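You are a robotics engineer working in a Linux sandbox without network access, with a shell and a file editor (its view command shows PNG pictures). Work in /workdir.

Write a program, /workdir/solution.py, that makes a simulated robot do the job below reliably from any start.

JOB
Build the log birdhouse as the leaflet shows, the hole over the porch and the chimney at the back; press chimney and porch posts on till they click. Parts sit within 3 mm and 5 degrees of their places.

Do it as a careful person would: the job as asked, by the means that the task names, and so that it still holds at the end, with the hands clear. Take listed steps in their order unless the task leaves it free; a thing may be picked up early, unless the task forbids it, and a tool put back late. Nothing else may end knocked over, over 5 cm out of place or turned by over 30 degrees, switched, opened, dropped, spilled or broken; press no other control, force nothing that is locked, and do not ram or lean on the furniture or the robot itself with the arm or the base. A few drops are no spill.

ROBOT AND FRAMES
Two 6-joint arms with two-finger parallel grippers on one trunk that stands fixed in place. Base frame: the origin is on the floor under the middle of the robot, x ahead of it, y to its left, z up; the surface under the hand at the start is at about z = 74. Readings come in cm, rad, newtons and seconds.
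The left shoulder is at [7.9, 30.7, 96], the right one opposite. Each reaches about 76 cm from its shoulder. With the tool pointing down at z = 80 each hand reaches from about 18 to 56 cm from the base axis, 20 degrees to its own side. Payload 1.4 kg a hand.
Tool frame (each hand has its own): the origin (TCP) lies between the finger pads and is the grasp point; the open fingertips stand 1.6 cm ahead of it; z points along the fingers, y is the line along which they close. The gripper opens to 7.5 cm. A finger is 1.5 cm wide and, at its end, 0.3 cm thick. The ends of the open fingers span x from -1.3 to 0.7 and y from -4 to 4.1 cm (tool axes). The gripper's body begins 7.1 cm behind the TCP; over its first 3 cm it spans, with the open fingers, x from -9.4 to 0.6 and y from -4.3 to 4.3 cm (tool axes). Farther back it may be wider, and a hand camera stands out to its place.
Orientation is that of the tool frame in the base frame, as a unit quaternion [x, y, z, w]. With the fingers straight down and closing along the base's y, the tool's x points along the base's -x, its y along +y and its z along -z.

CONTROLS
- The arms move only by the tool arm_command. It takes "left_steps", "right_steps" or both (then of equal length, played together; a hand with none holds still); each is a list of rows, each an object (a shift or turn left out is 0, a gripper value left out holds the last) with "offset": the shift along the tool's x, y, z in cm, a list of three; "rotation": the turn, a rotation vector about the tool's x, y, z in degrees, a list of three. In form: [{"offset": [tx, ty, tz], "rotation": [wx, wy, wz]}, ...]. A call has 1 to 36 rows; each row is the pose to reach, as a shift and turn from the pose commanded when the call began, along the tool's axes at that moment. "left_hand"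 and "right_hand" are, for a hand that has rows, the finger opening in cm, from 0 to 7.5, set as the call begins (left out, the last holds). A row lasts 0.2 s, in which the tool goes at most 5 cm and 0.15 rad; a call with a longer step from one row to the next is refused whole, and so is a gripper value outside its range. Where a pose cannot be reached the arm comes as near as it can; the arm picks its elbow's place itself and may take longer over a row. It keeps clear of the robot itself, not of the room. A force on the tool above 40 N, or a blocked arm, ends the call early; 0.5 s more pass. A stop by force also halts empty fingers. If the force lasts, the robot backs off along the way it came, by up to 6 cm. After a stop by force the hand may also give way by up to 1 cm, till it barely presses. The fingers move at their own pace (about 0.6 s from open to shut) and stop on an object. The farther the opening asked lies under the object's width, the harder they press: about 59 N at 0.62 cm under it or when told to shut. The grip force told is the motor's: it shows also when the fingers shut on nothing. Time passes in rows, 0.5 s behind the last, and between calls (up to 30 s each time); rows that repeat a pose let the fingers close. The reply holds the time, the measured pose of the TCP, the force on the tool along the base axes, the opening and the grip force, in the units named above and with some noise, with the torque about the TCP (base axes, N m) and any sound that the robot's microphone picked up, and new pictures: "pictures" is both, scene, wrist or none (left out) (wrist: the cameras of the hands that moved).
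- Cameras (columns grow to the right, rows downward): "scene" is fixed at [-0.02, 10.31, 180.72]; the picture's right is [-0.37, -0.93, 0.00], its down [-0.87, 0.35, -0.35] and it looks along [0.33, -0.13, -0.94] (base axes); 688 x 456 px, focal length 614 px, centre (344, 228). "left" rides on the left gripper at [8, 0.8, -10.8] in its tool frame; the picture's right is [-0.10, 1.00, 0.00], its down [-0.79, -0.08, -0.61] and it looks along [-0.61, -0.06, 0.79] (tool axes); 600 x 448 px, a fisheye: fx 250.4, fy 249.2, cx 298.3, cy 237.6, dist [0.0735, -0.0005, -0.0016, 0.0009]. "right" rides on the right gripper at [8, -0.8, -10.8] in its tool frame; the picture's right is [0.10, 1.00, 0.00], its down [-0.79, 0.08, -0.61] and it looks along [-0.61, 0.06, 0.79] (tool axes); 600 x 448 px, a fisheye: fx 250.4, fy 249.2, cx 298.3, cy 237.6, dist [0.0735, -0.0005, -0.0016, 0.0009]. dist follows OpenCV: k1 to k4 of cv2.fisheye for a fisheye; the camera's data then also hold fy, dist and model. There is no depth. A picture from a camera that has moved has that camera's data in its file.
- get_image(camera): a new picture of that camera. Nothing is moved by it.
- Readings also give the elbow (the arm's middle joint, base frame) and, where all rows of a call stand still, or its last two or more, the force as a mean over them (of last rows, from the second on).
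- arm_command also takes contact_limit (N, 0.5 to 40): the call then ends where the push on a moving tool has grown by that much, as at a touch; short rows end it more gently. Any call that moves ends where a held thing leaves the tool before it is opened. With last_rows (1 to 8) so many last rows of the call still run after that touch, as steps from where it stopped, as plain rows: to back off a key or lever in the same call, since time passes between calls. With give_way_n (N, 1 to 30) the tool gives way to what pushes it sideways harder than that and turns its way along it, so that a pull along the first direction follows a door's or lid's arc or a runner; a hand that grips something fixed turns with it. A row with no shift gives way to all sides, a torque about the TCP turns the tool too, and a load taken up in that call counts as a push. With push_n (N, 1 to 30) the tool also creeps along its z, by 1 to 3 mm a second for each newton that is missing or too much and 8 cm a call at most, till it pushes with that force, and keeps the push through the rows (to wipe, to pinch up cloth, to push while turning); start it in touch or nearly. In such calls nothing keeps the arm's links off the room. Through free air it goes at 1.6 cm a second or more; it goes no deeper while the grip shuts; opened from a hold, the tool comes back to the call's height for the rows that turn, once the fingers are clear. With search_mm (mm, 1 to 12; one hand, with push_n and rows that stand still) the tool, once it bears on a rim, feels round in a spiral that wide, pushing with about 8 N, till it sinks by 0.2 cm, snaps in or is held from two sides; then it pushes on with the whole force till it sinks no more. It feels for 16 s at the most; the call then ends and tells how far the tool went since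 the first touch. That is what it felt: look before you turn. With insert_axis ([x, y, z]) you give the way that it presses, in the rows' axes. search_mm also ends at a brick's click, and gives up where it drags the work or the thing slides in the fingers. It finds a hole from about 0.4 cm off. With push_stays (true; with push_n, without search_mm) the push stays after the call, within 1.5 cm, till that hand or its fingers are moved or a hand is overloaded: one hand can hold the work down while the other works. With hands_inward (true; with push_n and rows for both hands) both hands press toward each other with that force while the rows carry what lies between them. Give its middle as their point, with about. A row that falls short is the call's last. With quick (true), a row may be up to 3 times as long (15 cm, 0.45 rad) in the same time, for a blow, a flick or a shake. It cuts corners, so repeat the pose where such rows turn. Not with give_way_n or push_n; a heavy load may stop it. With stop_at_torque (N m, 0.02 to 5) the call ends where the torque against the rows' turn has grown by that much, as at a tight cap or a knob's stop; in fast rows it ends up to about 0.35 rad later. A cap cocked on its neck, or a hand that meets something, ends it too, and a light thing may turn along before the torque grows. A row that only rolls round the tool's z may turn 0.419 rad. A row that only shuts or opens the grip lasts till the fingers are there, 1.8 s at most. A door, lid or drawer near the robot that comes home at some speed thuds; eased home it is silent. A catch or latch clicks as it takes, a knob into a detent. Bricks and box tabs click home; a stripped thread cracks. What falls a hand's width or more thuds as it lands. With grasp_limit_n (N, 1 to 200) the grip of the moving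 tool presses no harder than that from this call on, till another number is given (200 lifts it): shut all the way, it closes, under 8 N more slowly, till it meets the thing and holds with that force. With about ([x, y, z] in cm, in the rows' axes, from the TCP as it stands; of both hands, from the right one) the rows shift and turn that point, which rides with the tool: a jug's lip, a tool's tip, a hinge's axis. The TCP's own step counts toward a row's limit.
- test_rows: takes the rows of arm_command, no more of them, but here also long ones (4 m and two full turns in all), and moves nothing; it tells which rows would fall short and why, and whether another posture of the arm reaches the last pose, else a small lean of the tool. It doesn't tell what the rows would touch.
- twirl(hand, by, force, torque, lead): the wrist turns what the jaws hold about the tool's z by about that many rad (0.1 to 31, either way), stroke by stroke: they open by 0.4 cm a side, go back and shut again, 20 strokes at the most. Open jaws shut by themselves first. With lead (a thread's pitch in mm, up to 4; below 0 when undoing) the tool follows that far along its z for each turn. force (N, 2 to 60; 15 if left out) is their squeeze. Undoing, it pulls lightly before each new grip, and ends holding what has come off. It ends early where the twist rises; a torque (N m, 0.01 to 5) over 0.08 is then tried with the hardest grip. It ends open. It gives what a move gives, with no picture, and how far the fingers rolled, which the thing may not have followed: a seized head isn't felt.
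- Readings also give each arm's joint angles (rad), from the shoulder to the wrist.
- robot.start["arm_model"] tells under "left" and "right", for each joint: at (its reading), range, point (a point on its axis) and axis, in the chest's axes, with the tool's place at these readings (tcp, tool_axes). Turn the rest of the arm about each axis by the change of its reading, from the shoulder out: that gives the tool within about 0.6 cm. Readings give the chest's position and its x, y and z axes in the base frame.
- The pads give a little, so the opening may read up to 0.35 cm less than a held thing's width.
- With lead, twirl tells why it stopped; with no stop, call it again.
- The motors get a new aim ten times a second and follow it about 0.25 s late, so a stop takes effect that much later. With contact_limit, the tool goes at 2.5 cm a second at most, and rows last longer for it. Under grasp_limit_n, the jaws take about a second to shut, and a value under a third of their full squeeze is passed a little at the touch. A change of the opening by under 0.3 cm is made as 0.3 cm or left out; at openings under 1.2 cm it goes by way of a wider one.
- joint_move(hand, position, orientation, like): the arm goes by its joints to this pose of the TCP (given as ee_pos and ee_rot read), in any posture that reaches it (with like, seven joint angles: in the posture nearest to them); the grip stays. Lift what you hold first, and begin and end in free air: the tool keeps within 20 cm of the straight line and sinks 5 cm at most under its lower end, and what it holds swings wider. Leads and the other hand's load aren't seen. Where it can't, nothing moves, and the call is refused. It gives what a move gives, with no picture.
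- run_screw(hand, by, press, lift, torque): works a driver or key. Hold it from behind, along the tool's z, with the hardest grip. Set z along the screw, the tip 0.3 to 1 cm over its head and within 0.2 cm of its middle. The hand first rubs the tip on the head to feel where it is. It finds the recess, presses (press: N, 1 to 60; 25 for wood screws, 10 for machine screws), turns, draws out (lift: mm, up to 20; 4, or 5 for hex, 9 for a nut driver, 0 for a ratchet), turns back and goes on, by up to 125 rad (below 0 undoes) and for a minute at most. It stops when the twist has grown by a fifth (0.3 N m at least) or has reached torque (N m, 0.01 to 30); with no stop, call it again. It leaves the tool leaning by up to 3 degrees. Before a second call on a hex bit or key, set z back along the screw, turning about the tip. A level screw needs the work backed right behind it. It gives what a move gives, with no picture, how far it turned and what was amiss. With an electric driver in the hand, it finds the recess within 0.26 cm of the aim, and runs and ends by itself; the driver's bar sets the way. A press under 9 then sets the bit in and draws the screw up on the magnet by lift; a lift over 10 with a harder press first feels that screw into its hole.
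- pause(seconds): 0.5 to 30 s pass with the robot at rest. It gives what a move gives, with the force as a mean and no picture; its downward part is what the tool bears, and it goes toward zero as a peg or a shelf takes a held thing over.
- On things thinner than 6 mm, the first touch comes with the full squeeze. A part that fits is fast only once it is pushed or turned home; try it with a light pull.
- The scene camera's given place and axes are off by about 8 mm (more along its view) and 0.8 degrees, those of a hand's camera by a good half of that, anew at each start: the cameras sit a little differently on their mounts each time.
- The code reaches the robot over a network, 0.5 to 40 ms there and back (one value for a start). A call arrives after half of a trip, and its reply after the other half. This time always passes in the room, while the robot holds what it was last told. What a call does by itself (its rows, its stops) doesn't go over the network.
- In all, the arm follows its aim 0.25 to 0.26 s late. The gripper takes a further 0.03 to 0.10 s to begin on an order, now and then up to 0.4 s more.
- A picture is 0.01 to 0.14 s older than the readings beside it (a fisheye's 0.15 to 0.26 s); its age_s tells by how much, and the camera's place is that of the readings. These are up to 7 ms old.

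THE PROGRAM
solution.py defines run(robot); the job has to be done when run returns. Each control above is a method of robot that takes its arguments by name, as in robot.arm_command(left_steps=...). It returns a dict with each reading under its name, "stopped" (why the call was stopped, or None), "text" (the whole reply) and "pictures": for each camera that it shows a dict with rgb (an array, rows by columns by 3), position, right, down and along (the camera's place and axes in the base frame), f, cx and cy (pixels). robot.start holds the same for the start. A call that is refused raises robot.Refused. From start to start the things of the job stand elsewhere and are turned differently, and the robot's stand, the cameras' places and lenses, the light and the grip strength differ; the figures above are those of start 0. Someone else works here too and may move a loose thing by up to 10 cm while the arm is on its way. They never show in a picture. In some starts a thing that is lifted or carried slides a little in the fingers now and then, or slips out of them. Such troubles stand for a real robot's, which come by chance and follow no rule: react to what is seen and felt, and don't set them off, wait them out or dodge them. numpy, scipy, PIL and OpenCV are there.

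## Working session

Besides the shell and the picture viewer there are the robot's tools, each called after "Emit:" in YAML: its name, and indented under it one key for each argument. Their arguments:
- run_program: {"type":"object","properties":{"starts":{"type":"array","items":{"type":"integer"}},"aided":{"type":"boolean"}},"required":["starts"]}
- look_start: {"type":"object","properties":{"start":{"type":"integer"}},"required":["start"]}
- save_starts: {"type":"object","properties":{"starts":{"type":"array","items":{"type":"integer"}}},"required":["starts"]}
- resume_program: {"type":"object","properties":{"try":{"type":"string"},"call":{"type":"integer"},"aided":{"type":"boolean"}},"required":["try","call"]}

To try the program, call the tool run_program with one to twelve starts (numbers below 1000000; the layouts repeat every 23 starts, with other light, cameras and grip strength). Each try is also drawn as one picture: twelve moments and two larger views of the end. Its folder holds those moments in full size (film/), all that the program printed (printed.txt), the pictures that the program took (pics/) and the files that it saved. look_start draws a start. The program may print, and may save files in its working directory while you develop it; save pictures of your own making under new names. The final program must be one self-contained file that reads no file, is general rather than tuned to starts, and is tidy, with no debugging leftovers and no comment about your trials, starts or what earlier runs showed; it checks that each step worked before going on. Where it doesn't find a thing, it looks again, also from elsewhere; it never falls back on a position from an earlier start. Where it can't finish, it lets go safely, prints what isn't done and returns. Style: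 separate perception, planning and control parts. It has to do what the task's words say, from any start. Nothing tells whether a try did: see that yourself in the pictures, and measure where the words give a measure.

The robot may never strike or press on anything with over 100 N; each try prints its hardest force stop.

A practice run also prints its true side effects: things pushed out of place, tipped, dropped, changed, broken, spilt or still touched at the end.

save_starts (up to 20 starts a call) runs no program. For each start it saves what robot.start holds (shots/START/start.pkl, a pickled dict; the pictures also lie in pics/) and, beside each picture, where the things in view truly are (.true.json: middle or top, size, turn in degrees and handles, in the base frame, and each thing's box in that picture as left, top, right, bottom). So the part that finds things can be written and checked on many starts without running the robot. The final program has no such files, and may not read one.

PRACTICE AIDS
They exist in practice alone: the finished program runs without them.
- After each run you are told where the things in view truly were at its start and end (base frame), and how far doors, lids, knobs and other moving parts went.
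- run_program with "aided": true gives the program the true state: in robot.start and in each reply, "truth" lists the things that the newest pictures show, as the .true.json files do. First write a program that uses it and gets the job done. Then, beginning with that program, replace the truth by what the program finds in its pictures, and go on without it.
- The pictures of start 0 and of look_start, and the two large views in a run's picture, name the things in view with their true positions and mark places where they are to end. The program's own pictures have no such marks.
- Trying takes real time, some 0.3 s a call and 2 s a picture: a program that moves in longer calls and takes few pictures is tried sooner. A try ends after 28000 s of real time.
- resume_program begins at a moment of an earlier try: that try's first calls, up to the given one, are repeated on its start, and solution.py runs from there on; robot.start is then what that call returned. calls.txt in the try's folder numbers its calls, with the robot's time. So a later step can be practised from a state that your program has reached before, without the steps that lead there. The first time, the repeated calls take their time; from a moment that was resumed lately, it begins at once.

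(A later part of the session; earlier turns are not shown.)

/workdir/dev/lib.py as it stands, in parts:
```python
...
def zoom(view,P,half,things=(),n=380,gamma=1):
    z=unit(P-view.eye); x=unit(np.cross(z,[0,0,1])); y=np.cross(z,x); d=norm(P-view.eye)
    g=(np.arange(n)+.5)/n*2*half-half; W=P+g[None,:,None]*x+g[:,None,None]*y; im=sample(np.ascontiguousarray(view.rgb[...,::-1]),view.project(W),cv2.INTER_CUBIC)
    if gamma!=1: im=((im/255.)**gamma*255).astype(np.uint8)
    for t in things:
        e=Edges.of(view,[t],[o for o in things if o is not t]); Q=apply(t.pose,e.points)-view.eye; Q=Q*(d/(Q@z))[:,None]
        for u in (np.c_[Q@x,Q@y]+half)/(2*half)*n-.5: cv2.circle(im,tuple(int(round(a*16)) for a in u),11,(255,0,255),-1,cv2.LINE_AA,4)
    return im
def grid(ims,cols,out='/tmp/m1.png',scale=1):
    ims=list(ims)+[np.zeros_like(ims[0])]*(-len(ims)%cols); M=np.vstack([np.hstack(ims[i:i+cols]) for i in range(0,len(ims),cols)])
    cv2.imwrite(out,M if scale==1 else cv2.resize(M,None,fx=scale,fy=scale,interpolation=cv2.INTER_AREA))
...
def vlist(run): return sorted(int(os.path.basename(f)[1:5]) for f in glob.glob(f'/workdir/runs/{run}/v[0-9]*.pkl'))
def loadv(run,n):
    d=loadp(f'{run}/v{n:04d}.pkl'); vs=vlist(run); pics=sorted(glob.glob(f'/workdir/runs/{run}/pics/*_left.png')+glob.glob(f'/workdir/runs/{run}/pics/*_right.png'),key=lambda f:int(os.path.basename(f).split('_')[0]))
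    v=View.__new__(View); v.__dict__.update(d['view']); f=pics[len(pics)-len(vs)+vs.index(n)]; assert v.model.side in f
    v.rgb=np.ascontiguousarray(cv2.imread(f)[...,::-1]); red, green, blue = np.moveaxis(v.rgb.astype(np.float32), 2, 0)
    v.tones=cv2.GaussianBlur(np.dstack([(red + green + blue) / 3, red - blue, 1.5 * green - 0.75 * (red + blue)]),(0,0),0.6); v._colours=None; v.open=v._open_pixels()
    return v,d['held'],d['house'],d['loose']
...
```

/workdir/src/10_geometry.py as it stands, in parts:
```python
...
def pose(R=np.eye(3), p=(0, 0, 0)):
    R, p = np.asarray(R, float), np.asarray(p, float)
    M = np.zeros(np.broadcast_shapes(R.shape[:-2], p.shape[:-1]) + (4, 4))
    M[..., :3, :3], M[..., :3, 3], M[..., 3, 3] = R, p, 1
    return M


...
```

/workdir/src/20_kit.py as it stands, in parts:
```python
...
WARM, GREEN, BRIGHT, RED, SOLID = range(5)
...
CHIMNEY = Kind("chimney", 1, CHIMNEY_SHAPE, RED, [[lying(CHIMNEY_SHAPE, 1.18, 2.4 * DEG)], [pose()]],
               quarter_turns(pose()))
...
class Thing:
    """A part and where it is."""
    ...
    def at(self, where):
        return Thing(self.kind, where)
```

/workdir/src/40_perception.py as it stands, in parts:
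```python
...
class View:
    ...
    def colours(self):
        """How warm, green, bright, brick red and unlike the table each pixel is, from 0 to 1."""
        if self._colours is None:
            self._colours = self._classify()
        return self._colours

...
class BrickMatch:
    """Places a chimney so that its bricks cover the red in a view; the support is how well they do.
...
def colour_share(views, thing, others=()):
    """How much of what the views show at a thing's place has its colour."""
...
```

```bash
cd /workdir; sed -n 1,470p src/40_perception.py
```

```text
# =============================================================================
# Perception: pictures, edge fits, finding parts, and calibration
# =============================================================================

def ramp(value, low, high):
    return np.clip((value - low) / (high - low), 0, 1)


def sample(image, pixels, how=cv2.INTER_LINEAR):
    """Image values at a 2-D array of pixel positions; zero outside."""
    return cv2.remap(image, np.ascontiguousarray(pixels, np.float32), None, how)


class View:
    """A fisheye picture of a wrist camera, with the pose of the camera and its hand."""

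    def __init__(self, model, reply, picture):
        self.model, self.opening = model, reply[model.side + "_width"]
        self.read = read_pose(reply, model.side)
        self.given_mount = inverse(self.read) @ camera_pose(picture)
        self.focal = np.array([picture["f"], picture["fy"]])
        self.centre = np.array([picture["cx"], picture["cy"]]) - 0.5
        self.distortion = np.r_[np.array(picture["dist"])[::-1], 1]
        self.rgb = picture["rgb"]
        red, green, blue = np.moveaxis(self.rgb.astype(np.float32), 2, 0)
        tones = np.dstack([(red + green + blue) / 3, red - blue, 1.5 * green - 0.75 * (red + blue)])
        self.tones = cv2.GaussianBlur(tones, (0, 0), 0.6)
        self.wobble = np.zeros(6)
        self._colours = None
        self.place()
        self.open = self._open_pixels()

    def camera_for(self, errors):
        return self.model.true_pose(self.read, errors) @ self.given_mount @ self.model.mount_error(errors)

    def place(self):
        self.camera = self.camera_for(self.model.errors) @ from_twist(self.wobble)
        self.tool = self.camera @ inverse(self.given_mount @ self.model.mount_error())
        self.eye = self.camera[:3, 3]

    def pixels_of(self, local):
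        """Pixel positions of points in the camera's frame."""
        across = np.hypot(local[..., X], local[..., Y]) + 1e-9
        angle = np.arctan2(across, local[..., Z])
        scale = angle * np.polyval(self.distortion, angle * angle) / across
        return local[..., :2] * scale[..., None] * self.focal + self.centre

    def project(self, points):
        return self.pixels_of((points - self.eye) @ self.camera[:3, :3])

    def _open_pixels(self):
        """Mask of the pixels inside the lens that the hand does not cover."""
        mask = np.zeros(self.rgb.shape[:2], np.uint8)
        cv2.circle(mask, tuple(int(c) for c in self.centre), 296, 1, -1)
        for piece in hand_pieces(self.opening):
            points = (piece[:, None] + piece[None]).reshape(-1, 3) / 2
            outline = cv2.convexHull(self.project(apply(self.tool, points)).round().astype(np.int32))
            cv2.fillConvexPoly(mask, outline, 0)
        return cv2.erode(mask, np.ones((7, 7)), borderValue=0).astype(np.float32)

    def shows(self, points):
        """Which points fall on open pixels."""
        if not len(points):
            return np.zeros(0, bool)
        return sample(self.open, self.project(points)[None], cv2.INTER_NEAREST)[0] > 0

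    @property
    def colours(self):
        """How warm, green, bright, brick red and unlike the table each pixel is, from 0 to 1."""
        if self._colours is None:
            self._colours = self._classify()
        return self._colours

    def _classify(self):
        smooth = cv2.GaussianBlur(self.rgb.astype(np.float32), (0, 0), 0.8)
        red, green, blue = np.moveaxis(np.log(smooth + 15) - 0.6 * np.log(268 - smooth), 2, 0)
        tint = np.dstack([red - blue, green - (red + blue) / 2, (red + green + blue) / 3])
        spots = np.array(list(itertools.product(np.arange(30, 62), np.arange(-45, 46), [TABLE])))
        spots = spots[self.shows(spots)]
        seen = sample(tint, self.project(spots)[None])[0] if len(spots) > 50 else tint[self.open > 0]
        table = np.median(seen[seen[:, 0] <= np.median(seen[:, 0])], axis=0)
        tint[..., 2] -= table[2]
        tint[..., :2] -= table[:2] * np.exp(0.5 * np.minimum(tint[..., 2:], 0))
        bare = (np.abs(tint) < (0.22, 0.08, 0.5)).all(2) * self.open
        local = cv2.resize(np.dstack([tint * bare[..., None], bare]), None, fx=0.25, fy=0.25,
                           interpolation=cv2.INTER_AREA)
        local = cv2.resize(cv2.GaussianBlur(local, (0, 0), 6), self.open.shape[::-1])
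        warmth, greenness, light = np.moveaxis(tint - local[..., :3] / (local[..., 3:] + 0.02), 2, 0)
        green = ramp(greenness - 0.3 * np.maximum(warmth, 0), 0.12, 0.24) * (1 - ramp(light, 0.9, 1.3))
        warm, bright = ramp(warmth, 0.18, 0.34), ramp(light, 0.2, 0.45)
        solid = np.maximum.reduce([warm, green, bright])
        red = ramp(-greenness - 0.15 * warmth, 0.04, 0.11) * ramp(warmth, 0.1, 0.25)
        red = cv2.morphologyEx(red, cv2.MORPH_CLOSE, cv2.getStructuringElement(cv2.MORPH_ELLIPSE, (7, 7)))
        return np.dstack([np.maximum(warm, bright) * (1 - green), green, bright * (1 - ramp(warmth, 0.3, 0.6)),
                          red, solid]).astype(np.float32)

    def hidden(self, points, things, own=None):
        """Which points lie behind any of the things."""
        hidden = np.zeros(len(points), bool)
        for thing in things:
            into, rest = inverse(thing.pose), np.flatnonzero(~hidden)
            grow, short = (-0.01, 0.05) if thing is own else (0.04, 0.3)
            hidden[rest] = thing.shape.hides(apply(into, self.eye), apply(into, points[rest]), grow, short)
        return hidden


class Edges:
    """Model edge points of one rigid body that a view should show, and where it shows them."""

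    def __init__(self, view, points, tangents, clarity=1.0):
        self.view, self.points, self.tangents, self.clarity = view, points, tangents, clarity

    @classmethod
    def of(cls, view, body, others):
        """The edges of a body, which is a list of things; the first one gives the frame."""
        points, tangents, clarity = [], [], []
        for thing in body:
            shape = thing.shape
            toward = unit(apply(inverse(thing.pose), view.eye) - shape.points)
            facing = np.sort([(toward * shape.left).sum(1), (toward * shape.right).sum(1)], axis=0)
            keep = np.flatnonzero((facing[1] > 0) & ((facing[0] <= 0) | shape.sharp & (facing[0] > 0.25)))
            keep = keep[view.shows(apply(thing.pose, shape.points[keep]))]
            keep = keep[~view.hidden(apply(thing.pose, shape.points[keep]), list(body) + list(others), thing)]
            local = inverse(body[0].pose) @ thing.pose
            points.append(apply(local, shape.points[keep]))
            tangents.append(shape.tangents[keep] @ local[:3, :3].T)
            clarity.append(shape.clarity[keep])
        return cls(view, np.vstack(points), np.vstack(tangents), np.concatenate(clarity))

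    def search(self, relative, reach):
        """Finds the picture's edge near each point, for the body at a pose in the camera's frame."""
        expected = self.view.pixels_of(apply(relative, self.points))
        stretch = 100 * (self.view.pixels_of(apply(relative, self.points + 0.01 * self.tangents)) - expected)
        along, self.weights = unit(stretch), self.clarity * np.clip(norm(stretch) / 2.5, 0.4, 3)
        self.normals = along[:, ::-1] * (-1, 1)
        offsets = np.arange(-reach - 1.5, reach + 1.6, 0.5)
        slope = self._slopes(expected, along, offsets)
        before, here, after = slope[:, :-2], slope[:, 1:-1], slope[:, 2:]
        merit = here * (here >= before) * (here > after) * np.exp(-0.5 * (offsets[2:-2] / (0.62 * reach)) ** 2)
        best = np.arange(len(merit)), merit.argmax(1)
        bend = np.minimum(before[best] - 2 * here[best] + after[best], -1e-3)
        found = offsets[2:-2][best[1]] + np.clip(0.25 * (before[best] - after[best]) / bend, -0.5, 0.5)
        self.pixels = expected + found[:, None] * self.normals
        self.strength = np.where(merit[best] > 0, here[best], 0)

    def _slopes(self, pixels, along, offsets):
        lines = pixels[:, None] + offsets[:, None] * self.normals[:, None]
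        profile = sum(sample(self.view.tones, lines + side * along[:, None], cv2.INTER_CUBIC)
                      for side in (-1.2, 0, 1.2)) / 3
        return norm(profile[:, 2:] - profile[:, :-2])

    def misses(self, relative):
        return ((self.pixels - self.view.pixels_of(apply(relative, self.points))) * self.normals).sum(1)

    def jacobian(self, relative):
        """Pixels that each point moves across its edge for a twist of the body."""
        steps = relative @ pose(p=1e-3 * np.eye(4, 3))
        across = (self.view.pixels_of(apply(steps, self.points)) * self.normals).sum(2)
        slopes = (across[:3] - across[3]).T * 1e3
        return np.c_[slopes, np.cross(self.points, slopes)]

    def equations(self, relative, tolerance):
        """Normal equations for a twist of the body, with far misses weighted down."""
        miss, jacobian = self.misses(relative), self.jacobian(relative)
        weight = 0.8 * self.weights * ramp(self.strength, 3, 25) ** 2 / (1 + (miss / tolerance) ** 2) ** 2
        return jacobian.T * weight @ jacobian, jacobian.T @ (weight * miss)

    def agreement(self, relative):
        """From 0 to 1 for each point: how surely the picture has an edge there."""
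        return ramp(self.strength, 4, 12) * (1 - ramp(np.abs(self.misses(relative)), 0.7, 1.5))


class Outline(Edges):
    """Edges that are only sought where a large convex thing ends and the table begins."""

    def _slopes(self, pixels, along, offsets):
        outward = np.sign(((pixels - (pixels.min(0) + pixels.max(0)) / 2) * self.normals).sum(1))[:, None]

        def solid(distances):
            return np.mean([sample(self.view.colours, pixels[:, None] + (offsets[1:-1] + d * outward)[..., None]
                                   * self.normals[:, None])[..., SOLID] for d in distances], axis=0)

        return 40 * np.maximum(solid((-1, -3, -6, -10, -15)) - solid((1, 2, 3)) - 0.4, 0)


COARSE, MEDIUM, FINE = (10, 7, 5, 3, 2, 2), (5, 3, 2, 2), (3, 2, 2)
ON_TABLE = np.array([1.0, 1.0, 0.08, 0.15 * DEG, 0.15 * DEG, 10 * DEG])
FREE = np.array([1.0, 1.0, 1.0, 3 * DEG, 3 * DEG, 5 * DEG])
NEARBY = np.array([0.3, 0.3, 0.2, 0.4 * DEG, 0.4 * DEG, 1 * DEG])
PLAY = np.array([0.07, 0.07, 0.04, 0.12 * DEG, 0.12 * DEG, 0.3 * DEG])
IN_HAND = np.array([0.25, 0.05, 0.25, 0.7 * DEG, 2 * DEG, 0.7 * DEG])
SLID = np.array([0.9, 0.07, 0.6, 1 * DEG, 12 * DEG, 1 * DEG])
WOBBLE = np.array([0.04] * 3 + [0.07 * DEG] * 3)


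class Fit:
    """Moves a body from its given pose till its edges lie on those of the views.

    The spread tells how far it may be off, along and about the axes of a frame.
    The support is the share of its expected edges that the pictures confirm.
    While that is poor, the fit starts again from other poses.
    """

    def __init__(self, views, body, others=(), spread=ON_TABLE, reaches=MEDIUM, frame=None, restarts=0,
                 enough=0.82, finder=Edges):
        self.start = body[0].pose
        into_axes = adjoint(inverse(pose(p=self.start[:3, 3]) if frame is None else frame) @ self.start)
        self.prior = into_axes.T / spread ** 2 @ into_axes
        self.edges = [e for e in (finder.of(view, body, others) for view in views) if len(e.points) >= 8]
        self.count = sum(len(edges.points) for edges in self.edges)
        best = self._descend(self.start, reaches)
        if restarts and self.edges:
            best = self._descend(self._improve(best, restarts, enough)[1], (2,))
        self.support, self.pose = best

    def _improve(self, best, restarts, enough):
        """Tries steps that move the edges by a few pixels, and now and then a fresh start."""
        jacobian = np.vstack([edges.jacobian(self.relative(edges)) for edges in self.edges])
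        visible = jacobian.T @ jacobian / len(jacobian)
        near, far = (np.linalg.cholesky(np.linalg.inv(m)) for m in (2 * self.prior + visible / 6, 1.5 * self.prior))
        for number, kick in enumerate(np.random.default_rng(0).normal(size=(restarts, 6))):
            if best[0] > enough:
                break
            if number % 3 == 2:
                result = self._descend(self.start @ from_twist(far @ kick), COARSE)
            else:
                result = self._descend(best[1] @ from_twist(near @ kick), MEDIUM)
            best = max(best, result, key=self._merit)
        return best

    def _merit(self, result):
        support, where = result
        offset = to_twist(inverse(self.start) @ where)
        return support - 0.03 * np.log1p(offset @ self.prior @ offset / 4)

    def _descend(self, start, reaches):
        self.pose = start
        for reach in reaches:
            for edges in self.edges:
                edges.search(self.relative(edges), reach)
            for _ in range(2):
                stiffness, pull = self.prior, -self.prior @ to_twist(inverse(self.start) @ self.pose)
                for edges in self.edges:
                    matrix, vector = self._equations(edges, 0.4 * reach, shaky=len(self.edges) > 1)
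                    stiffness, pull = stiffness + matrix, pull + vector
                self.pose = self.pose @ from_twist(np.linalg.solve(stiffness, pull))
        confirmed = sum(edges.weights @ edges.agreement(self.relative(edges)) for edges in self.edges)
        return confirmed / (sum(edges.weights.sum() for edges in self.edges) + 5), self.pose

    def relative(self, edges):
        return inverse(edges.view.camera) @ self.pose

    def _equations(self, edges, tolerance, shaky):
        matrix, vector = edges.equations(self.relative(edges), tolerance)
        if not shaky:
            return matrix, vector
        carry = adjoint(inverse(self.relative(edges)))
        soften = np.linalg.inv(np.eye(6) + matrix @ (carry * WOBBLE ** 2) @ carry.T)
        return soften @ matrix, soften @ vector


class BrickMatch:
    """Places a chimney so that its bricks cover the red in a view; the support is how well they do.

    Its edges would not serve: the mortar has stronger ones, and the cap may be as grey as the table.
    """

    BRICKS, CAP = (Shape([piece], step=2) for piece in CHIMNEY_SHAPE.pieces)

    def __init__(self, view, chimney, others):
        offsets = np.array(list(itertools.product(np.arange(-6.5, 6.6, 0.2), repeat=2)))
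        cells = chimney.middle + np.insert(offsets[norm(offsets) < 6.5], Z, 0, axis=1)
        cells = cells[view.shows(cells)]
        self.eye, self.cells = view.eye, cells[~view.hidden(cells + 0.3 * (cells - view.eye), others)]
        self.count, self.support, self.pose = len(self.cells) // 20, 0.0, chimney.pose
        self.red = sample(view.colours, view.project(self.cells)[None])[0, :, RED] if self.count else np.zeros(1)
        if self.red.sum() < 30:
            return
        flat = pose(p=np.r_[chimney.middle[:2], TABLE])
        starts = [flat @ spin(Z, yaw * DEG) @ rests[0] for rests, span in zip(CHIMNEY.rests, (360, 90))
                  for yaw in range(0, span, 15)]

        def merit(result):
            return result[0] + 0.02 * result[1][:3, Z] @ chimney.pose[:3, Z]

        best = max(map(self._centred, starts), key=merit)
        for step in np.array([7, 4, 2]) * DEG:
            turned_a_bit = (turned_about_middle(chimney.at(best[1]), side * step).pose for side in (1, 0, -1))
            best = max(map(self._centred, turned_a_bit), key=merit)
        self.support = best[0]
        self.pose = min(best[1] @ CHIMNEY.symmetries, key=lambda where: gap(where, chimney.pose)[1])

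    def _centred(self, where):
        for last in (False, False, True):
            eye, beyond = (apply(inverse(where), p) for p in (self.eye, self.cells + 0.5 * (self.cells - self.eye)))
            covered = self.BRICKS.hides(eye, beyond, 0, 0)
            if eye[Z] > self.CAP.low[Z]:
                covered[covered] = ~self.CAP.hides(eye, beyond[covered], 0, 0)
            if last or not covered.any():
                return self.red[covered].sum() / np.maximum(self.red, covered).sum(), where
            where = pose(p=np.average(self.cells, 0, self.red) - self.cells[covered].mean(0)) @ where


def best_views(views, thing, others, count):
    """The views that show a thing largest and most fully."""
    probes = apply(thing.pose, thing.kind.hull.points[::3])
    probes += 0.15 * (thing.middle - probes)
    rated = []
    for view in views:
        shown = view.shows(probes)
        if shown.mean() > 0.3:
            shown[shown] = ~view.hidden(probes[shown], others)
            offset = view.eye - thing.middle
            rated.append((shown.mean() ** 2 * (0.3 + unit(offset)[Z]) / norm(offset) ** 2, view))
    return [view for merit, view in sorted(rated, key=lambda r: -r[0])[:count] if merit > 0]


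def colour_share(views, thing, others=()):
    """How much of what the views show at a thing's place has its colour."""
    probes = apply(thing.pose, thing.kind.hull.points)
    probes += 0.3 * (probes.mean(0) - probes)
    values = [np.zeros(1)]
    for view in views:
        shown = probes[view.shows(probes)]
        shown = shown[~view.hidden(shown, others)]
        if len(shown):
            values.append(sample(view.colours, view.project(shown)[None])[0, :, thing.kind.colour])
    return np.concatenate(values).mean()


class Map:
    """What the views show at a few heights over the table, as seen from above."""

    CELL, HEIGHTS = 0.4, (1.0, 3.5, 6.0)

    def __init__(self, views, others=(), low=(12, -64), high=(80, 60), heights=HEIGHTS):
        xs, ys = (np.arange(a, b, self.CELL) for a, b in zip(low, high))
        self.cells = np.stack(np.meshgrid(xs, ys, indexing="ij"), -1)
        self.heights = heights
        masks = [self._mask(view, others) for view in views]
        self.layers = [self._layer(views, masks, TABLE + height) for height in heights]

    @staticmethod
    def _mask(view, others):
        mask = view.open.copy()
        for piece in (apply(thing.pose, p) for thing in others for p in thing.shape.pieces):
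            if apply(inverse(view.camera), piece)[:, Z].min() > 0:
                cv2.fillConvexPoly(mask, cv2.convexHull(view.project(piece).round().astype(np.int32)), 0)
        return mask

    def _layer(self, views, masks, z):
        points = np.insert(self.cells, Z, z, axis=-1)
        total, weights = 0.7e-3, 1e-3
        for view, mask in zip(views, masks):
            pixels, offset = view.project(points), view.eye - points
            weight = (sample(mask, pixels) * (30 / norm(offset)) ** 2 * unit(offset)[..., Z] ** 2)[..., None]
            total, weights = total + weight * sample(view.colours, pixels), weights + weight
        return ramp(total / weights, 0.45, 0.92).astype(np.float32)

    def candidates(self, kind, rest):
        """Yields the matches (score, pose on the table) of a kind in a resting pose, best first."""
        reach = int(kind.hull.radius / self.CELL) + 4
        grid = np.stack(np.meshgrid(*[np.arange(-reach, reach + 1) * self.CELL] * 2, indexing="ij"), -1)
        yaws = np.arange(0, np.pi, (15 if kind.hull.radius < 4 else 6) * DEG)
        scores = np.array([self._match(kind, spin(Z, yaw) @ rest, grid) for yaw in yaws])
        best = scores.max(0)
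        while True:
            cell = np.unravel_index(best.argmax(), best.shape)
            where = pose(turn(Z, yaws[scores[:, cell[0], cell[1]].argmax()]), np.r_[self.cells[cell], TABLE])
            yield best[cell], where
            best[self.under(Thing(kind, where @ rest), 1.2)] = -1

    def under(self, thing, margin):
        """Mask of the cells that a thing stands on."""
        points = np.insert(self.cells.reshape(-1, 2), Z, TABLE + self.heights[0], axis=1)
        near = thing.kind.hull.distance(apply(inverse(thing.pose), points), margin + 0.1) < margin
        return near.reshape(self.cells.shape[:2])

    def erase(self, thing):
        self.layers[0][self.under(thing, 0.4)] = 0

    def _match(self, kind, where, grid):
        distances = [kind.hull.distance(apply(inverse(where), np.insert(grid.reshape(-1, 2), Z, z, axis=1)), 3)
                     .reshape(grid.shape[:2]) for z in self.heights]
        inside = [(d < -0.1) / (np.array(distances) < -0.1).sum() for d in distances]
        around = [(d > 0.35) & (distances[0] < 1.1) for d in distances]
        shares = np.array([0.7, 0.2, 0.1][:len(self.heights)])
        score = 0
        for layer, body, ring, share in zip(self.layers, inside, around, shares / shares.sum()):
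            for channel, kernel in ((kind.colour, body), (SOLID, -share * ring / ring.sum())):
                if kernel.any():
                    score = score + cv2.filter2D(layer[..., channel], -1, kernel, borderType=cv2.BORDER_CONSTANT)
        return score


class Ground:
    """The table top: how far it surely reaches toward the robot, and where things stand that are not known parts."""

    FOREIGN_HEIGHT = 22.0

    def __init__(self, views, things):
        chart = Map(views, things, heights=(0.3,))
        self.origin, self.size = chart.cells[0, 0], chart.cells.shape[:2]
        feet = np.vstack([apply(thing.pose, thing.shape.corners) for thing in things])[:, :2]
        sides = ConvexHull(np.vstack([feet, feet + (40, 0)])).equations
        self.inside = -(chart.cells @ sides[:, :2].T + sides[:, 2]).max(-1)
        solid = (chart.layers[0][..., SOLID] > 0.65) & (self.field(things) > 0.8)
        solid = (solid & (chart.cells[..., X] > feet[:, X].min() + 1)).astype(np.uint8)
        solid = cv2.morphologyEx(solid, cv2.MORPH_OPEN, np.ones((2, 2)))
        self.foreign = self._distances(1 - solid) - self._distances(solid)
        _, _, stats, centres = cv2.connectedComponentsWithStats(solid)
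        areas, places = stats[1:, cv2.CC_STAT_AREA] * Map.CELL ** 2, self.origin + centres[1:, ::-1] * Map.CELL
        self.blobs = [(area, np.r_[place, TABLE + 1]) for area, place in zip(areas, places) if area > 2]

    @staticmethod
    def _distances(mask):
        return np.minimum(cv2.distanceTransform(mask, cv2.DIST_L2, 5) * Map.CELL, 50)

    def _cells(self, points):
        return ((points[..., :2] - self.origin) / Map.CELL).round().astype(np.int32)

    def field(self, things):
        """Each cell's distance from the things, as seen from above."""
        free = np.ones(self.size, np.uint8)
        for thing in things:
            corners = self._cells(apply(thing.pose, thing.shape.corners))
            cv2.fillConvexPoly(free, cv2.convexHull(np.ascontiguousarray(corners[:, ::-1])), 0)
        return self._distances(free)

    def lookup(self, field, points):
        return field[tuple(np.moveaxis(np.clip(self._cells(points), 0, np.array(self.size) - 1), -1, 0))]

    def from_foreign(self, points):
        return np.maximum(self.lookup(self.foreign, points), points[..., Z] - TABLE - self.FOREIGN_HEIGHT)


def rest_of(thing):
    """The way of resting on the table that is nearest to the thing's pose."""
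    rests = np.array(list(itertools.chain(*thing.kind.rests)))[:, None] @ thing.kind.symmetries
    return max(rests.reshape(-1, 4, 4), key=lambda rest: rest[Z, :3] @ thing.pose[Z, :3])


def level(thing):
    """The pose of the thing resting on the table that is nearest to its own."""
    rest = rest_of(thing)
    flat = thing.pose @ inverse(rest)
    return pose(turn(Z, heading(flat)), (flat[X, 3], flat[Y, 3], TABLE)) @ rest


def overlap(a, b):
    """Whether two things would take up the same room."""
    probes = [apply(inverse(q.pose) @ p.pose, (p.kind.hull.points + p.kind.hull.points.mean(0)) / 2)
              for p, q in ((a, b), (b, a))]
    return min(b.kind.hull.distance(probes[0], 1).min(), a.kind.hull.distance(probes[1], 1).min()) < 0


def find_parts(views, wanted, known):
    """Finds loose parts on the table, large ones first; wanted counts them by kind.

    Returns the sure finds, and the doubtful ones in the order in which they deserve a closer look.
    """
    chart, found, doubtful, sought = Map(views, known), [], [], Counter(wanted)
    sought[BACK_GABLE] += sought.pop(FRONT_GABLE, 0)

    def missing(kind):
        return sum(thing.kind is kind for thing in found) < sought[kind]

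    def is_free(thing):
        return not any(overlap(thing, other) for other in found + list(known))
```

```bash
cd /workdir; sed -n 471,760p src/40_perception.py; grep -E "find|look_at|TROUBLE|site|slide" runs/026_start7/log.txt | head -30 | cut -c1-200
```

```text
    for thing in known:
        chart.erase(thing)
    for kind in sorted(+sought, key=lambda k: -k.shape.radius):
        for score, where in itertools.islice(chart.candidates(kind, kind.rests[0][0]), sought[kind] + 8):
            if score < (0.12 if kind in STUBS else 0.2) or not missing(kind):
                break
            guesses = [Thing(kind, where @ rest) for rest in kind.rests[0]]
            thing = (confirm_stub if kind in STUBS else confirm)(views, guesses, found + list(known))
            thing.merit = thing.support + 0.5 * score
            if thing.support > 0.8 and score > 0.5 and is_free(thing):
                found.append(thing)
                chart.erase(thing)
            else:
                doubtful.append(thing)
    doubtful.sort(key=lambda thing: -thing.merit)
    for thing in doubtful:
        if thing.support > 0.66 and missing(thing.kind) and is_free(thing):
            found.append(thing)
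    doubtful = [thing for thing in doubtful if missing(thing.kind) and is_free(thing)]
    sure = [thing for thing in found if settle_details(views, thing, wanted, found + list(known))]
    sure = [thing for thing in sure if sum(other.kind is thing.kind for other in sure) <= wanted[thing.kind]]
    return sure, [thing for thing in found if thing not in sure] + doubtful


def likely_places(ground, doubtful, wanted, known):
    """Where to look for parts that are wanted: at doubtful finds, and at unexplained patches of about their size."""
    areas = [np.prod(np.sort(kind.shape.high - kind.shape.low)[1:]) for kind in wanted]
    patches = [place for area, place in ground.blobs if 0.25 * min(areas) < area < 3 * max(areas)]
    places = [(2 * thing.support, thing.middle) for thing in doubtful if thing.support > 0.38]
    places += [(1.0, place) for place in patches]
    middles = np.array([thing.middle for thing in known])
    places.sort(key=lambda lead: norm(middles - lead[1]).min() / 25 - lead[0])
    return [place for _, place in places if abs(place[Y]) < 58 and place[X] < 76]


def settle_details(views, thing, wanted, others):
    """Tells which gable it is and which way round the roof stands; False if the views leave that open."""
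    others = [other for other in others if other is not thing]
    if thing.kind in GABLES:
        kinds = [kind for kind in GABLES if wanted[kind]]
        if len(kinds) > 1:
            hole = entrance_evidence(views, thing, others)
            if hole is None:
                return False
            kinds = [FRONT_GABLE if hole > 0.4 else BACK_GABLE]
        thing.kind, thing.shape = kinds[0], kinds[0].shape
    elif thing.kind is ROOF:
        peg = peg_evidence(views, thing, others)
        thing.pose = thing.pose @ HALF_TURN if peg < 0 else thing.pose
        return abs(peg) > 0.15
    return True


def peg_evidence(views, roof, others):
    """How much brighter the place of the roof's light peg looks than the same place at the other end."""
    ends = np.array([[(0, end * CHIMNEY_Y + y, RIDGE + 0.6) for y in (-0.15, 0, 0.15)] for end in (1, -1)])
    contrasts = []
    for view in best_views(views, roof, others, 6):
        points = apply(Fit([view], [roof], others, NEARBY, FINE).pose, ends.reshape(-1, 3))
        if view.shows(points).all():
            here, there = sample(view.tones, view.project(points).reshape(2, 3, 2))[..., 0].mean(1)
            contrasts.append(np.log((here + 10) / (there + 10)))
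    return np.mean(contrasts) if contrasts else 0.0


def entrance_evidence(views, gable, others):
    """How much of an entrance hole's rim the views confirm on a gable; None if none shows its face."""
    trial, scores = Thing(FRONT_GABLE, gable.pose), []
    for view in views:
        if abs(unit(view.eye - gable.middle) @ gable.pose[:3, Y]) > 0.35 and norm(view.eye - gable.middle) < 50:
            fit = Fit([view], [trial], others, NEARBY, FINE)
            for edges in fit.edges if fit.support > 0.4 else ():
                on_rim = norm(edges.points[:, [X, Z]] - (0, 2.8)) < 1.5
                if on_rim.sum() > 18:
                    scores.append(edges.agreement(fit.relative(edges))[on_rim].mean())
    return np.median(scores) if scores else None


def fit_part(views, thing, others, spread, reaches=COARSE[1:]):
    """Fits a part. A log is also tried one notch's edge farther along, where it looks much the same."""
    best = Fit(views, [thing], others, spread, reaches, restarts=3)
    if thing.kind in LOGS and best.support < 0.93:
        shifted = [Fit(views, [thing.at(best.pose @ shift(x))], others, spread) for x in (1.1, -1.1)]
        best = max([best] + shifted, key=lambda fit: fit.support)
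    return best


def support_for(views, thing, others):
    """How well the views confirm a thing, when each camera may be a little off."""
    fits = [sight_part(view, thing, others) if thing.kind in STUBS else
            Fit([view], [thing], others, NEARBY * 1.3, MEDIUM, restarts=6) for view in views]
    return sum(fit.support * fit.count for fit in fits) / (sum(fit.count for fit in fits) + 1)


def other_length(views, log, others):
    """The log of the other length, flush with this one at one end, if the views show rather that; else None."""
    kind = next(kind for kind in LOGS if kind.colour == log.kind.colour and kind is not log.kind)
    extra = LONG_SHAPE.high[X] - SHORT_SHAPE.high[X]
    fit = max((Fit(views, [Thing(kind, log.pose @ shift(x))], others) for x in (extra, -extra)),
              key=lambda fit: fit.support)
    rival = Thing(kind, level(Thing(kind, fit.pose)))
    return rival if fit.support > 0.5 and support_for(views, rival, others) > support_for(views, log, others) else None


def confirm_stub(views, guesses, others):
    """Fits a chimney or post in each of its best views alone, as they may disagree by more than it is thick."""
    chosen = best_views(views, guesses[0], others, 3)
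    fits = [max((sight_part(view, guess, others) for guess in guesses), key=lambda fit: fit.support) for view in chosen]
    thing = guesses[0].at(level(guesses[0].at(fits[0].pose)) if fits else guesses[0].pose)
    agreeing = [fit.support * (norm(thing.at(fit.pose).middle - thing.middle) < 1.8) for fit in fits]
    coloured = fits and colour_share(chosen[:1], thing, others) > 0.4
    thing.support = min(agreeing[0], max(agreeing[1:], default=0.7) + 0.05) if coloured else 0
    return thing


def confirm(views, guesses, others):
    """Fits each guess at one thing on the table and returns the best, with its support.

    A tall thing hides the table behind it, so it may stand nearer than it seemed.
    """
    chosen, height = best_views(views, guesses[0], others, 3), guesses[0].middle[Z] - TABLE
    nearer = unit(sum((view.eye - guesses[0].middle) * (1, 1, 0) for view in chosen) + np.zeros(3))
    spread, fits = ON_TABLE * np.r_[0.7, 0.7, 1, 1, 1, 0.7], []
    for step in np.arange(0, 0.7 * height, 1.3):
        if not fits or max(fit.support for fit in fits) < 0.66:
            fits += [fit_part(chosen, guess.at(pose(p=step * nearer) @ guess.pose), others, spread) for guess in guesses]
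    best = max(fits, key=lambda fit: fit.support + 0.05 * fit.pose[Z, Z])
    thing = guesses[0].at(level(guesses[0].at(best.pose)))
    thing.support = best.support if colour_share(chosen, thing, others) > 0.4 else 0
    if 0.4 < thing.support < 0.8:
        thing.support = max(thing.support, support_for(chosen, thing, others) - 0.05)
    if thing.kind in LOGS and 0.5 < thing.support < 0.92 and other_length(chosen, thing, others):
        thing.support = 0
    return thing


def register(view, things):
    """Corrects a view's camera pose, from scratch, by the known things; tells whether that worked."""
    view.wobble = np.zeros(6)
    view.place()
    near = sorted((t for t in things if view.shows(t.middle[None])[0]), key=lambda t: norm(t.middle - view.eye))[:7]
    if len(near) < 2:
        return False
    fit = Fit([view], near, [t for t in things if t not in near], NEARBY * 2, COARSE[1:], restarts=6)
    if fit.support > 0.6:
        view.wobble = to_twist(inverse(view.camera) @ near[0].pose @ inverse(fit.pose) @ view.camera)
        view.place()
    return fit.support > 0.6


def has_gone(view, thing, others):
    """Whether a view clearly shows bare table where a thing was, or not the edges of a tall one."""
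    probes = apply(thing.pose, thing.kind.hull.points)
    probes = probes + 0.3 * (probes.mean(0) - probes)
    shown = probes[view.shows(probes)]
    shown = shown[~view.hidden(shown, others)]
    if norm(thing.middle - view.eye) > 35 or len(shown) < 0.6 * len(probes):
        return False
    if thing.kind in GABLES + [ROOF] and norm(thing.middle - view.eye) < 28 and sight_part(view, thing, others).support < 0.35:
        return True
    return sample(view.colours, view.project(shown)[None])[0, :, SOLID].mean() < 0.3


def turned_about_middle(thing, angle):
    """The thing, turned about the vertical where it lies."""
    return thing.at(pose(p=thing.middle) @ spin(Z, angle) @ pose(p=-thing.middle) @ thing.pose)


def end_on(eye, thing):
    """Whether a chimney or post shows one of its ends to an eye, rather than its side."""
    return abs(unit(eye - thing.middle) @ thing.pose[:3, Z]) > 0.55


def sight_part(view, thing, others):
    """Fits a loose part in a close view.

    A log may also have rolled over; a post may have turned, or lie the other way round, which shows on its side.
    """
    def fit(guess):
        return fit_part([view], guess, others, NEARBY * (2, 2, 0.8, 1, 1, 4), COARSE)

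    if thing.kind is CHIMNEY:
        return BrickMatch(view, thing, others)
    best = fit(thing)
    if thing.kind in LOGS and best.support < 0.85:
        return max(best, fit(thing.at(thing.pose @ spin(X, np.pi / 2))), key=lambda f: f.support)
    if thing.kind is not POST or thing.pose[Z, Z] > 0.7:
        return best
    for angle in np.array([18, -18, 35, -35]) * DEG if best.support < 0.7 else ():
        best = max(best, fit(turned_about_middle(thing, angle)), key=lambda f: f.support)
    if end_on(view.eye, thing.at(best.pose)):
        return best
    return max(best, fit(turned_about_middle(thing.at(best.pose), np.pi)), key=lambda f: f.support)


def sight_held(view, held):
    """Fits the part in the hand; unless it is plainly where it was, also as if it had slid."""
    pads, body = view.tool @ shift(z=0.8), [held.at(view.tool @ held.pose)]
    best = Fit([view], body, (), IN_HAND, MEDIUM, pads, restarts=24, enough=0.88)
    if best.support < 0.76:
        slid = Fit([view], body, (), SLID, (20, 14) + COARSE, pads, restarts=60)
        slid = Fit([view], [held.at(slid.pose)], (), IN_HAND, MEDIUM, pads, restarts=24, enough=0.88)
        best = slid if slid.support > best.support + 0.03 + 7 / (best.count + 1) else best
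    return best


def sight_house(view, house, others):
    return Fit([view], house, others, NEARBY * (2, 2, 0.6, 0.6, 0.6, 1.5), (20, 14) + COARSE, restarts=24)


def sight_closely(view, thing, others):
    """The pose of one part of a body that has been fitted as a whole; its parts have a little play."""
    fit = Fit([view], [thing], others, PLAY, FINE, frame=pose(p=thing.middle))
    return fit.pose if fit.support > 0.5 else thing.pose


def misfit(thing, goal):
    """How far a thing's farthest end is from where it should be, sideways and upward."""
    half = (thing.shape.high - thing.shape.low) / 2
    reach = half * (half == half.max())
    ends = thing.shape.middle + np.array([reach, -reach]) * 0.7
    offsets = apply(thing.pose, ends) - apply(goal, ends)
    return norm(offsets[:, :2]).max(), offsets[:, Z].max()


def lock_on_floor(view, near, turns):
    """A sure fit of the floor near a pose in a view whose camera may be some degrees off, or None."""
    def fit(start):
        plate = Thing(FLOOR, start)
        plate.shape = FLOOR.hull
        spread = FREE * (3, 3, 3, 0.7, 0.7, 1)
        start = Fit([view], [plate], spread=spread, reaches=(36, 28, 20, 14, 9, 6), finder=Outline).pose
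        start = Fit([view], [Thing(FLOOR, start)], spread=FREE, reaches=COARSE[1:4]).pose
        return Fit([view], [Thing(FLOOR, start)], spread=FREE, restarts=6)

    def starts():
        yield from (near @ rest for rest in turns)
        chart = Map([view], (), near[:2, 3] - 18, near[:2, 3] + 18, heights=(PLATE - 0.3,))
        where = next(chart.candidates(FLOOR, pose()))[1]
        where = min((where @ rest for rest in FLOOR.rests[0]), key=lambda start: gap(start, near)[1])
        yield from (where @ rest for rest in turns)

    return next((f for f in map(fit, starts()) if f.support > 0.72 and f.count > 250), None)


def refind_house(view, house, others):
    """A sure fit of the house in a view, when it may have been shifted and turned a good way; or None."""
    near = house[0].pose
    chart = Map([view], others, near[:2, 3] - 22, near[:2, 3] + 22, heights=(PLATE - 0.3,))
    where = next(chart.candidates(FLOOR, pose()))[1]
    where = min((where @ rest for rest in FLOOR.rests[0]), key=lambda start: gap(start, near)[1])
    nearer = unit((view.eye - where[:3, 3]) * (1, 1, 0))
    for start in [near] + [pose(p=step * nearer) @ where for step in (0, 1.5, 3)]:
        body = [thing.at(start @ inverse(near) @ thing.pose) for thing in house]
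        fit = Fit([view], body, others, ON_TABLE * (2, 2, 2, 2, 2, 1), (20, 14) + COARSE, restarts=12)
        if fit.support > 0.62:
            return fit
    return None


def measure_mount(model, views):
    """Finds the camera's true mount from the fingers; returns the information on it."""
    prior = np.diag(model.SPREAD[model.MOUNT] ** -2)
    fingers = [Edges(view, *finger_edges(view.opening)) for view in views]
    for reach in (14, 10) + COARSE + FINE:
        stiffness, pull = prior, -prior @ model.errors[model.MOUNT]
        for edges in fingers:
            mount = edges.view.given_mount @ model.mount_error()
            edges.search(inverse(mount), reach)
            matrix, vector = edges.equations(inverse(mount), 0.5 * reach)
            carry = adjoint(mount)
            stiffness, pull = stiffness + carry.T @ matrix @ carry, pull - carry.T @ vector
        model.errors[model.MOUNT] += np.linalg.solve(stiffness, pull)
    return stiffness


class Calibration:
    """Fits the arms' errors and the poses of things on the table to what many views show."""

    def __init__(self, models, mount_information):
        self.models, self.size = list(models), len(ArmModel.SPREAD)
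        self.expected = [model.errors.copy() for model in self.models]
        self.priors = [np.diag(ArmModel.SPREAD ** -2) for _ in self.models]
        for prior, information in zip(self.priors, mount_information):
            prior[ArmModel.MOUNT, ArmModel.MOUNT] = information
        self.sightings = []

    def run(self, views):
        """Calibrates on the floor, then on the logs too. Returns the floor, or None if the views disagree."""
        floor = self.start_on_floor(views)
[74 73s]   find 22 views 4 found 14 doubt [] 12.8s
[74 73s]   find 22 views 9 found 19 doubt [('chimney', [51.0, 36.0], 0.0)] 19.4s
[74 73s]  look_at [52.26 36.35 75.  ] (22,)
[82 116s]   find 24 views {'chimney': 1} found 0 doubt [('chimney', [52.0, 36.0], 0.0)] 1.1s
[82 116s]  look_at [ 32.61 -51.58  75.  ] (22,)
[91 138s]   find 26 views {'chimney': 1} found 0 doubt [('chimney', [52.0, 36.0], 0.0)] 1.1s
[91 138s]   site [54.19 -5.63] -95 -> (array([50., -2.]), -47, ['long plain log', 'long plain log', 'long plain log']) 24.1s
[132 224s] TROUBLE Lost a long plain log is not where it was
[134 227s]  look_at [55.54 15.47 75.  ] (22,)
[140 234s]   find 2 views {'long plain log': 1, 'chimney': 1} found 1 doubt [('chimney', [33.0, -9.0], 0.0), ('chimney', [34.0, -34.0], 0.0), ('chimney', [54.0, 29.0], 0.0)] 0.9s
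[140 234s]  look_at [ 57.85 -17.58  75.  ] (22,)
[148 248s]   find 4 views {'chimney': 1} found 0 doubt [('chimney', [34.0, -34.0], 0.0), ('chimney', [54.0, 29.0], 0.0), ('chimney', [13.0, -62.0], 0.0)] 0.4s
[148 248s]   site [54.19 -5.63] -95 -> (array([50., -2.]), -47, ['long plain log', 'long plain log']) 23.2s
[184 322s]  slide
[195 347s]   site [50.29 -2.15] -49 -> (array([50.29, -2.15]), -49, ['long plain log', 'long plain log']) 13.9s
[795 1228s]   find 18 views {'chimney': 1} found 0 doubt [('chimney', [51.0, 36.0], 0.0)] 1.2s
[795 1228s]  look_at [52.32 36.66 75.  ] (22,)
[803 1242s]   find 20 views {'chimney': 1} found 0 doubt [('chimney', [51.0, 36.0], 0.0)] 0.9s
[803 1242s] TROUBLE Trouble a chimney is not found
[873 1315s]   find 22 views {'chimney': 1} found 0 doubt [('chimney', [51.0, 36.0], 0.0)] 1.4s
[873 1315s]  look_at [52.18 36.33 75.  ] (22,)
[881 1329s]   find 24 views {'chimney': 1} found 0 doubt [('chimney', [51.0, 36.0], 0.0)] 1.0s
[881 1329s]  look_at [ 54.89 -51.31  75.  ] (22,)
[889 1340s]   find 26 views {'chimney': 1} found 0 doubt [('chimney', [51.0, 36.0], 0.0)] 1.0s
[889 1340s] TROUBLE Trouble a chimney is not found
[961 1418s]   find 22 views {'chimney': 1} found 0 doubt [('chimney', [51.0, 36.0], 0.0)] 1.4s
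[961 1418s]  look_at [52.16 36.38 75.  ] (22,)
[969 1433s]   find 24 views {'chimney': 1} found 0 doubt [('chimney', [51.0, 36.0], 0.0)] 1.0s
[969 1433s] TROUBLE Trouble a chimney is not found
[1024 1491s]   find 17 views {'chimney': 1} found 0 doubt [('chimney', [51.0, 36.0], 0.0)] 1.3s
```

```bash
cd /workdir; cat > /tmp/t.py <<'E'
from lib import *
ims=[]
run='026_start7'
vs=vlist(run); print([n for n in vs if 74<n<92 or 795<n<804])
for n in [n for n in vs if 74<n<83 or 795<n<804]:
    v,held,house,loose=loadv(run,n)
    P=np.array([52.2,36.4,75])
    a=zoom(v,P,6,n=300)
    rgb=v.rgb; v.rgb=np.repeat((v.colours[...,RED:RED+1]*255).astype(np.uint8),3,2); b=zoom(v,P,6,n=300); v.rgb=rgb
    ims+=[a,b]
    ch=Thing(CHIMNEY,pose(p=(52.2,36.4,74))@CHIMNEY.rests[0][0])
    f=BrickMatch(v,ch,house+loose); print(n,f.support,f.count,ch.at(f.pose).middle, colour_share([v],ch.at(f.pose),house+loose))
grid(ims,4)
E
./py /tmp/t.py
```

```text
[79, 82, 87, 91, 800, 803]
79 0.8574649 144 [51.55 35.97 75.84] 0.16383740877451963
82 0.902952 130 [51.6  36.01 75.84] 0.5726327596053685
800 0.71184564 163 [51.41 36.01 75.84] 0.17629647849459354
803 0.8941943 153 [51.58 36.09 75.84] 0.5672919334180347
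```

View /tmp/m1.png

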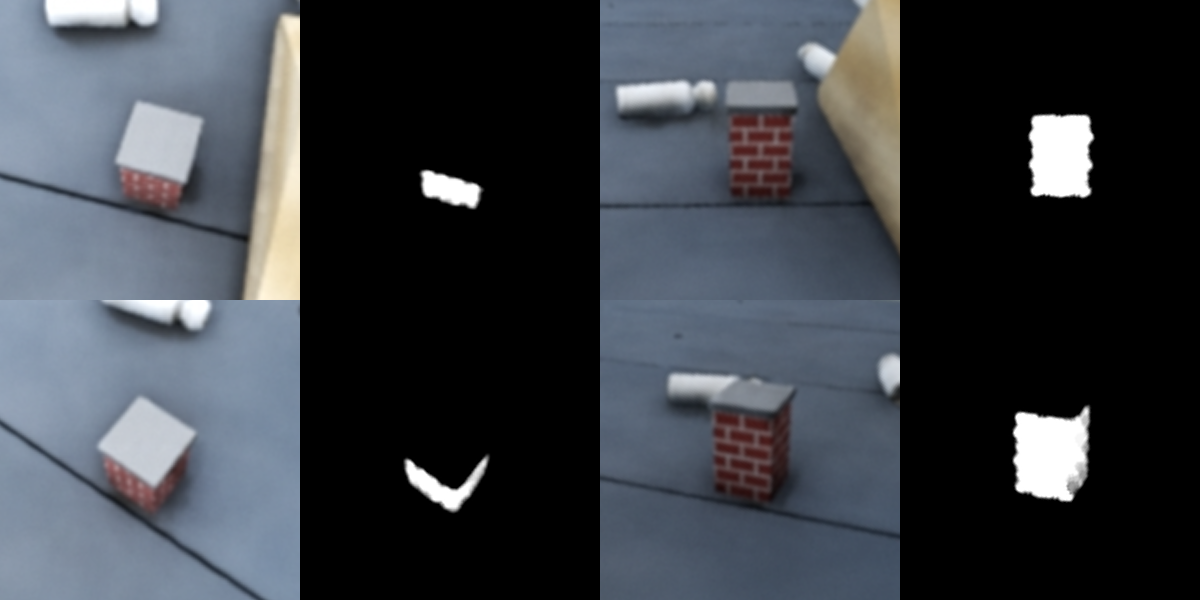

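```bash
cd /workdir; grep -nE "chimney" runs/026_start8/log.txt | grep -v "\[74 " | head -40 | cut -c1-170; echo; grep -E "chimney" runs/026_start13/log.txt | grep -v "\[74 " | head -3 | cut -c1-170
```

```text
782:[612 906s]  pick chimney left [56.2 31.3] up 0.0 pitch 22 w2.5/4.2 c0.5
785:[617 915s]    part chimney sup 0.85/154 [  1.26   2.93  -1.1   79.48 -37.06  -7.97] 0.1s
786:[617 915s] TROUBLE Changed the chimney lies otherwise than planned for
789:[619 919s]  pick chimney left [56.8 32.5] up 1.0 pitch 50 w2.5/4.2 c0.4
793:[622 925s]    part chimney sup 0.93/165 [ -1.45  -3.06   1.1  -76.99  41.8    2.39] 0.1s
794:[622 925s] TROUBLE Changed the chimney lies otherwise than planned for
797:[624 928s]  pick chimney left [56.2 31.1] up 0.0 pitch 22 w2.5/4.2 c0.4
800:[627 935s]    part chimney sup 0.85/155 [  1.4    3.26  -1.1   80.06 -35.64   4.78] 0.1s
801:[627 935s] TROUBLE Changed the chimney lies otherwise than planned for
804:[629 938s]  pick chimney left [56.8 32.7] up 1.0 pitch 50 w2.5/4.2 c0.5
808:[632 945s]    part chimney sup 0.92/165 [ -1.23  -3.39   1.1  -81.78  31.39   0.  ] 0.1s
809:[632 945s] TROUBLE Changed the chimney lies otherwise than planned for
812:[634 948s]  pick chimney left [56.2 31.1] up 0.0 pitch 22 w2.5/4.2 c0.5
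815:[637 955s]    part chimney sup 0.82/154 [  1.14   3.54  -1.1   82.84 -28.52   3.19] 0.1s
816:[637 955s] TROUBLE Changed the chimney lies otherwise than planned for
819:[639 958s]  pick chimney left [56.7 32.9] up 1.0 pitch 50 w2.5/4.2 c0.6
823:[642 965s]    part chimney sup 0.92/165 [ -1.26  -3.51   1.1  -81.84  31.41  -6.38] 0.1s
824:[642 965s] TROUBLE Changed the chimney lies otherwise than planned for
827:[644 968s]  pick chimney left [56.2 31. ] up 0.0 pitch 22 w2.5/4.2 c0.4
830:[647 975s]    part chimney sup 0.82/154 [  1.32   3.38  -1.1   81.25 -32.83   4.78] 0.1s
831:[647 975s] TROUBLE Changed the chimney lies otherwise than planned for
834:[649 978s]  pick chimney left [56.7 32.8] up 1.0 pitch 50 w2.5/4.2 c0.5
838:[652 984s]    part chimney sup 0.93/165 [ -1.34  -3.38   1.1  -81.25  32.83  -4.78] 0.1s
839:[652 984s] TROUBLE Changed the chimney lies otherwise than planned for
842:[654 987s]  pick chimney left [56.2 31. ] up 0.0 pitch 22 w2.5/4.2 c0.4
845:[657 994s]    part chimney sup 0.81/154 [  1.57   3.35  -1.1   75.2  -45.19  -9.56] 0.1s
846:[657 994s] TROUBLE Changed the chimney lies otherwise than planned for
849:[659 998s]  pick chimney left [57.  32.7] up 1.0 pitch 50 w2.5/4.2 c0.3
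853:[662 1004s]    part chimney sup 0.92/165 [ -1.46  -3.3    1.1  -76.02  43.89  11.16] 0.1s
854:[662 1004s] TROUBLE Changed the chimney lies otherwise than planned for
857:[664 1007s]  pick chimney left [56.2 31.1] up 0.0 pitch 22 w2.5/4.2 c0.4
860:[667 1014s]    part chimney sup 0.83/154 [  1.35   3.25  -1.1   78.44 -39.11  -5.58] 0.1s
861:[667 1014s] TROUBLE Changed the chimney lies otherwise than planned for

[725 1067s]  pick chimney left [50.2 29.6] up 0.0 pitch -28 w2.5/4.2 c0.5
[730 1074s]    part chimney sup 0.91/162 [  0.5    2.9   -0.   118.53 -17.71 118.92] 0.1s
[730 1074s] TROUBLE Changed the chimney lies otherwise than planned for
```

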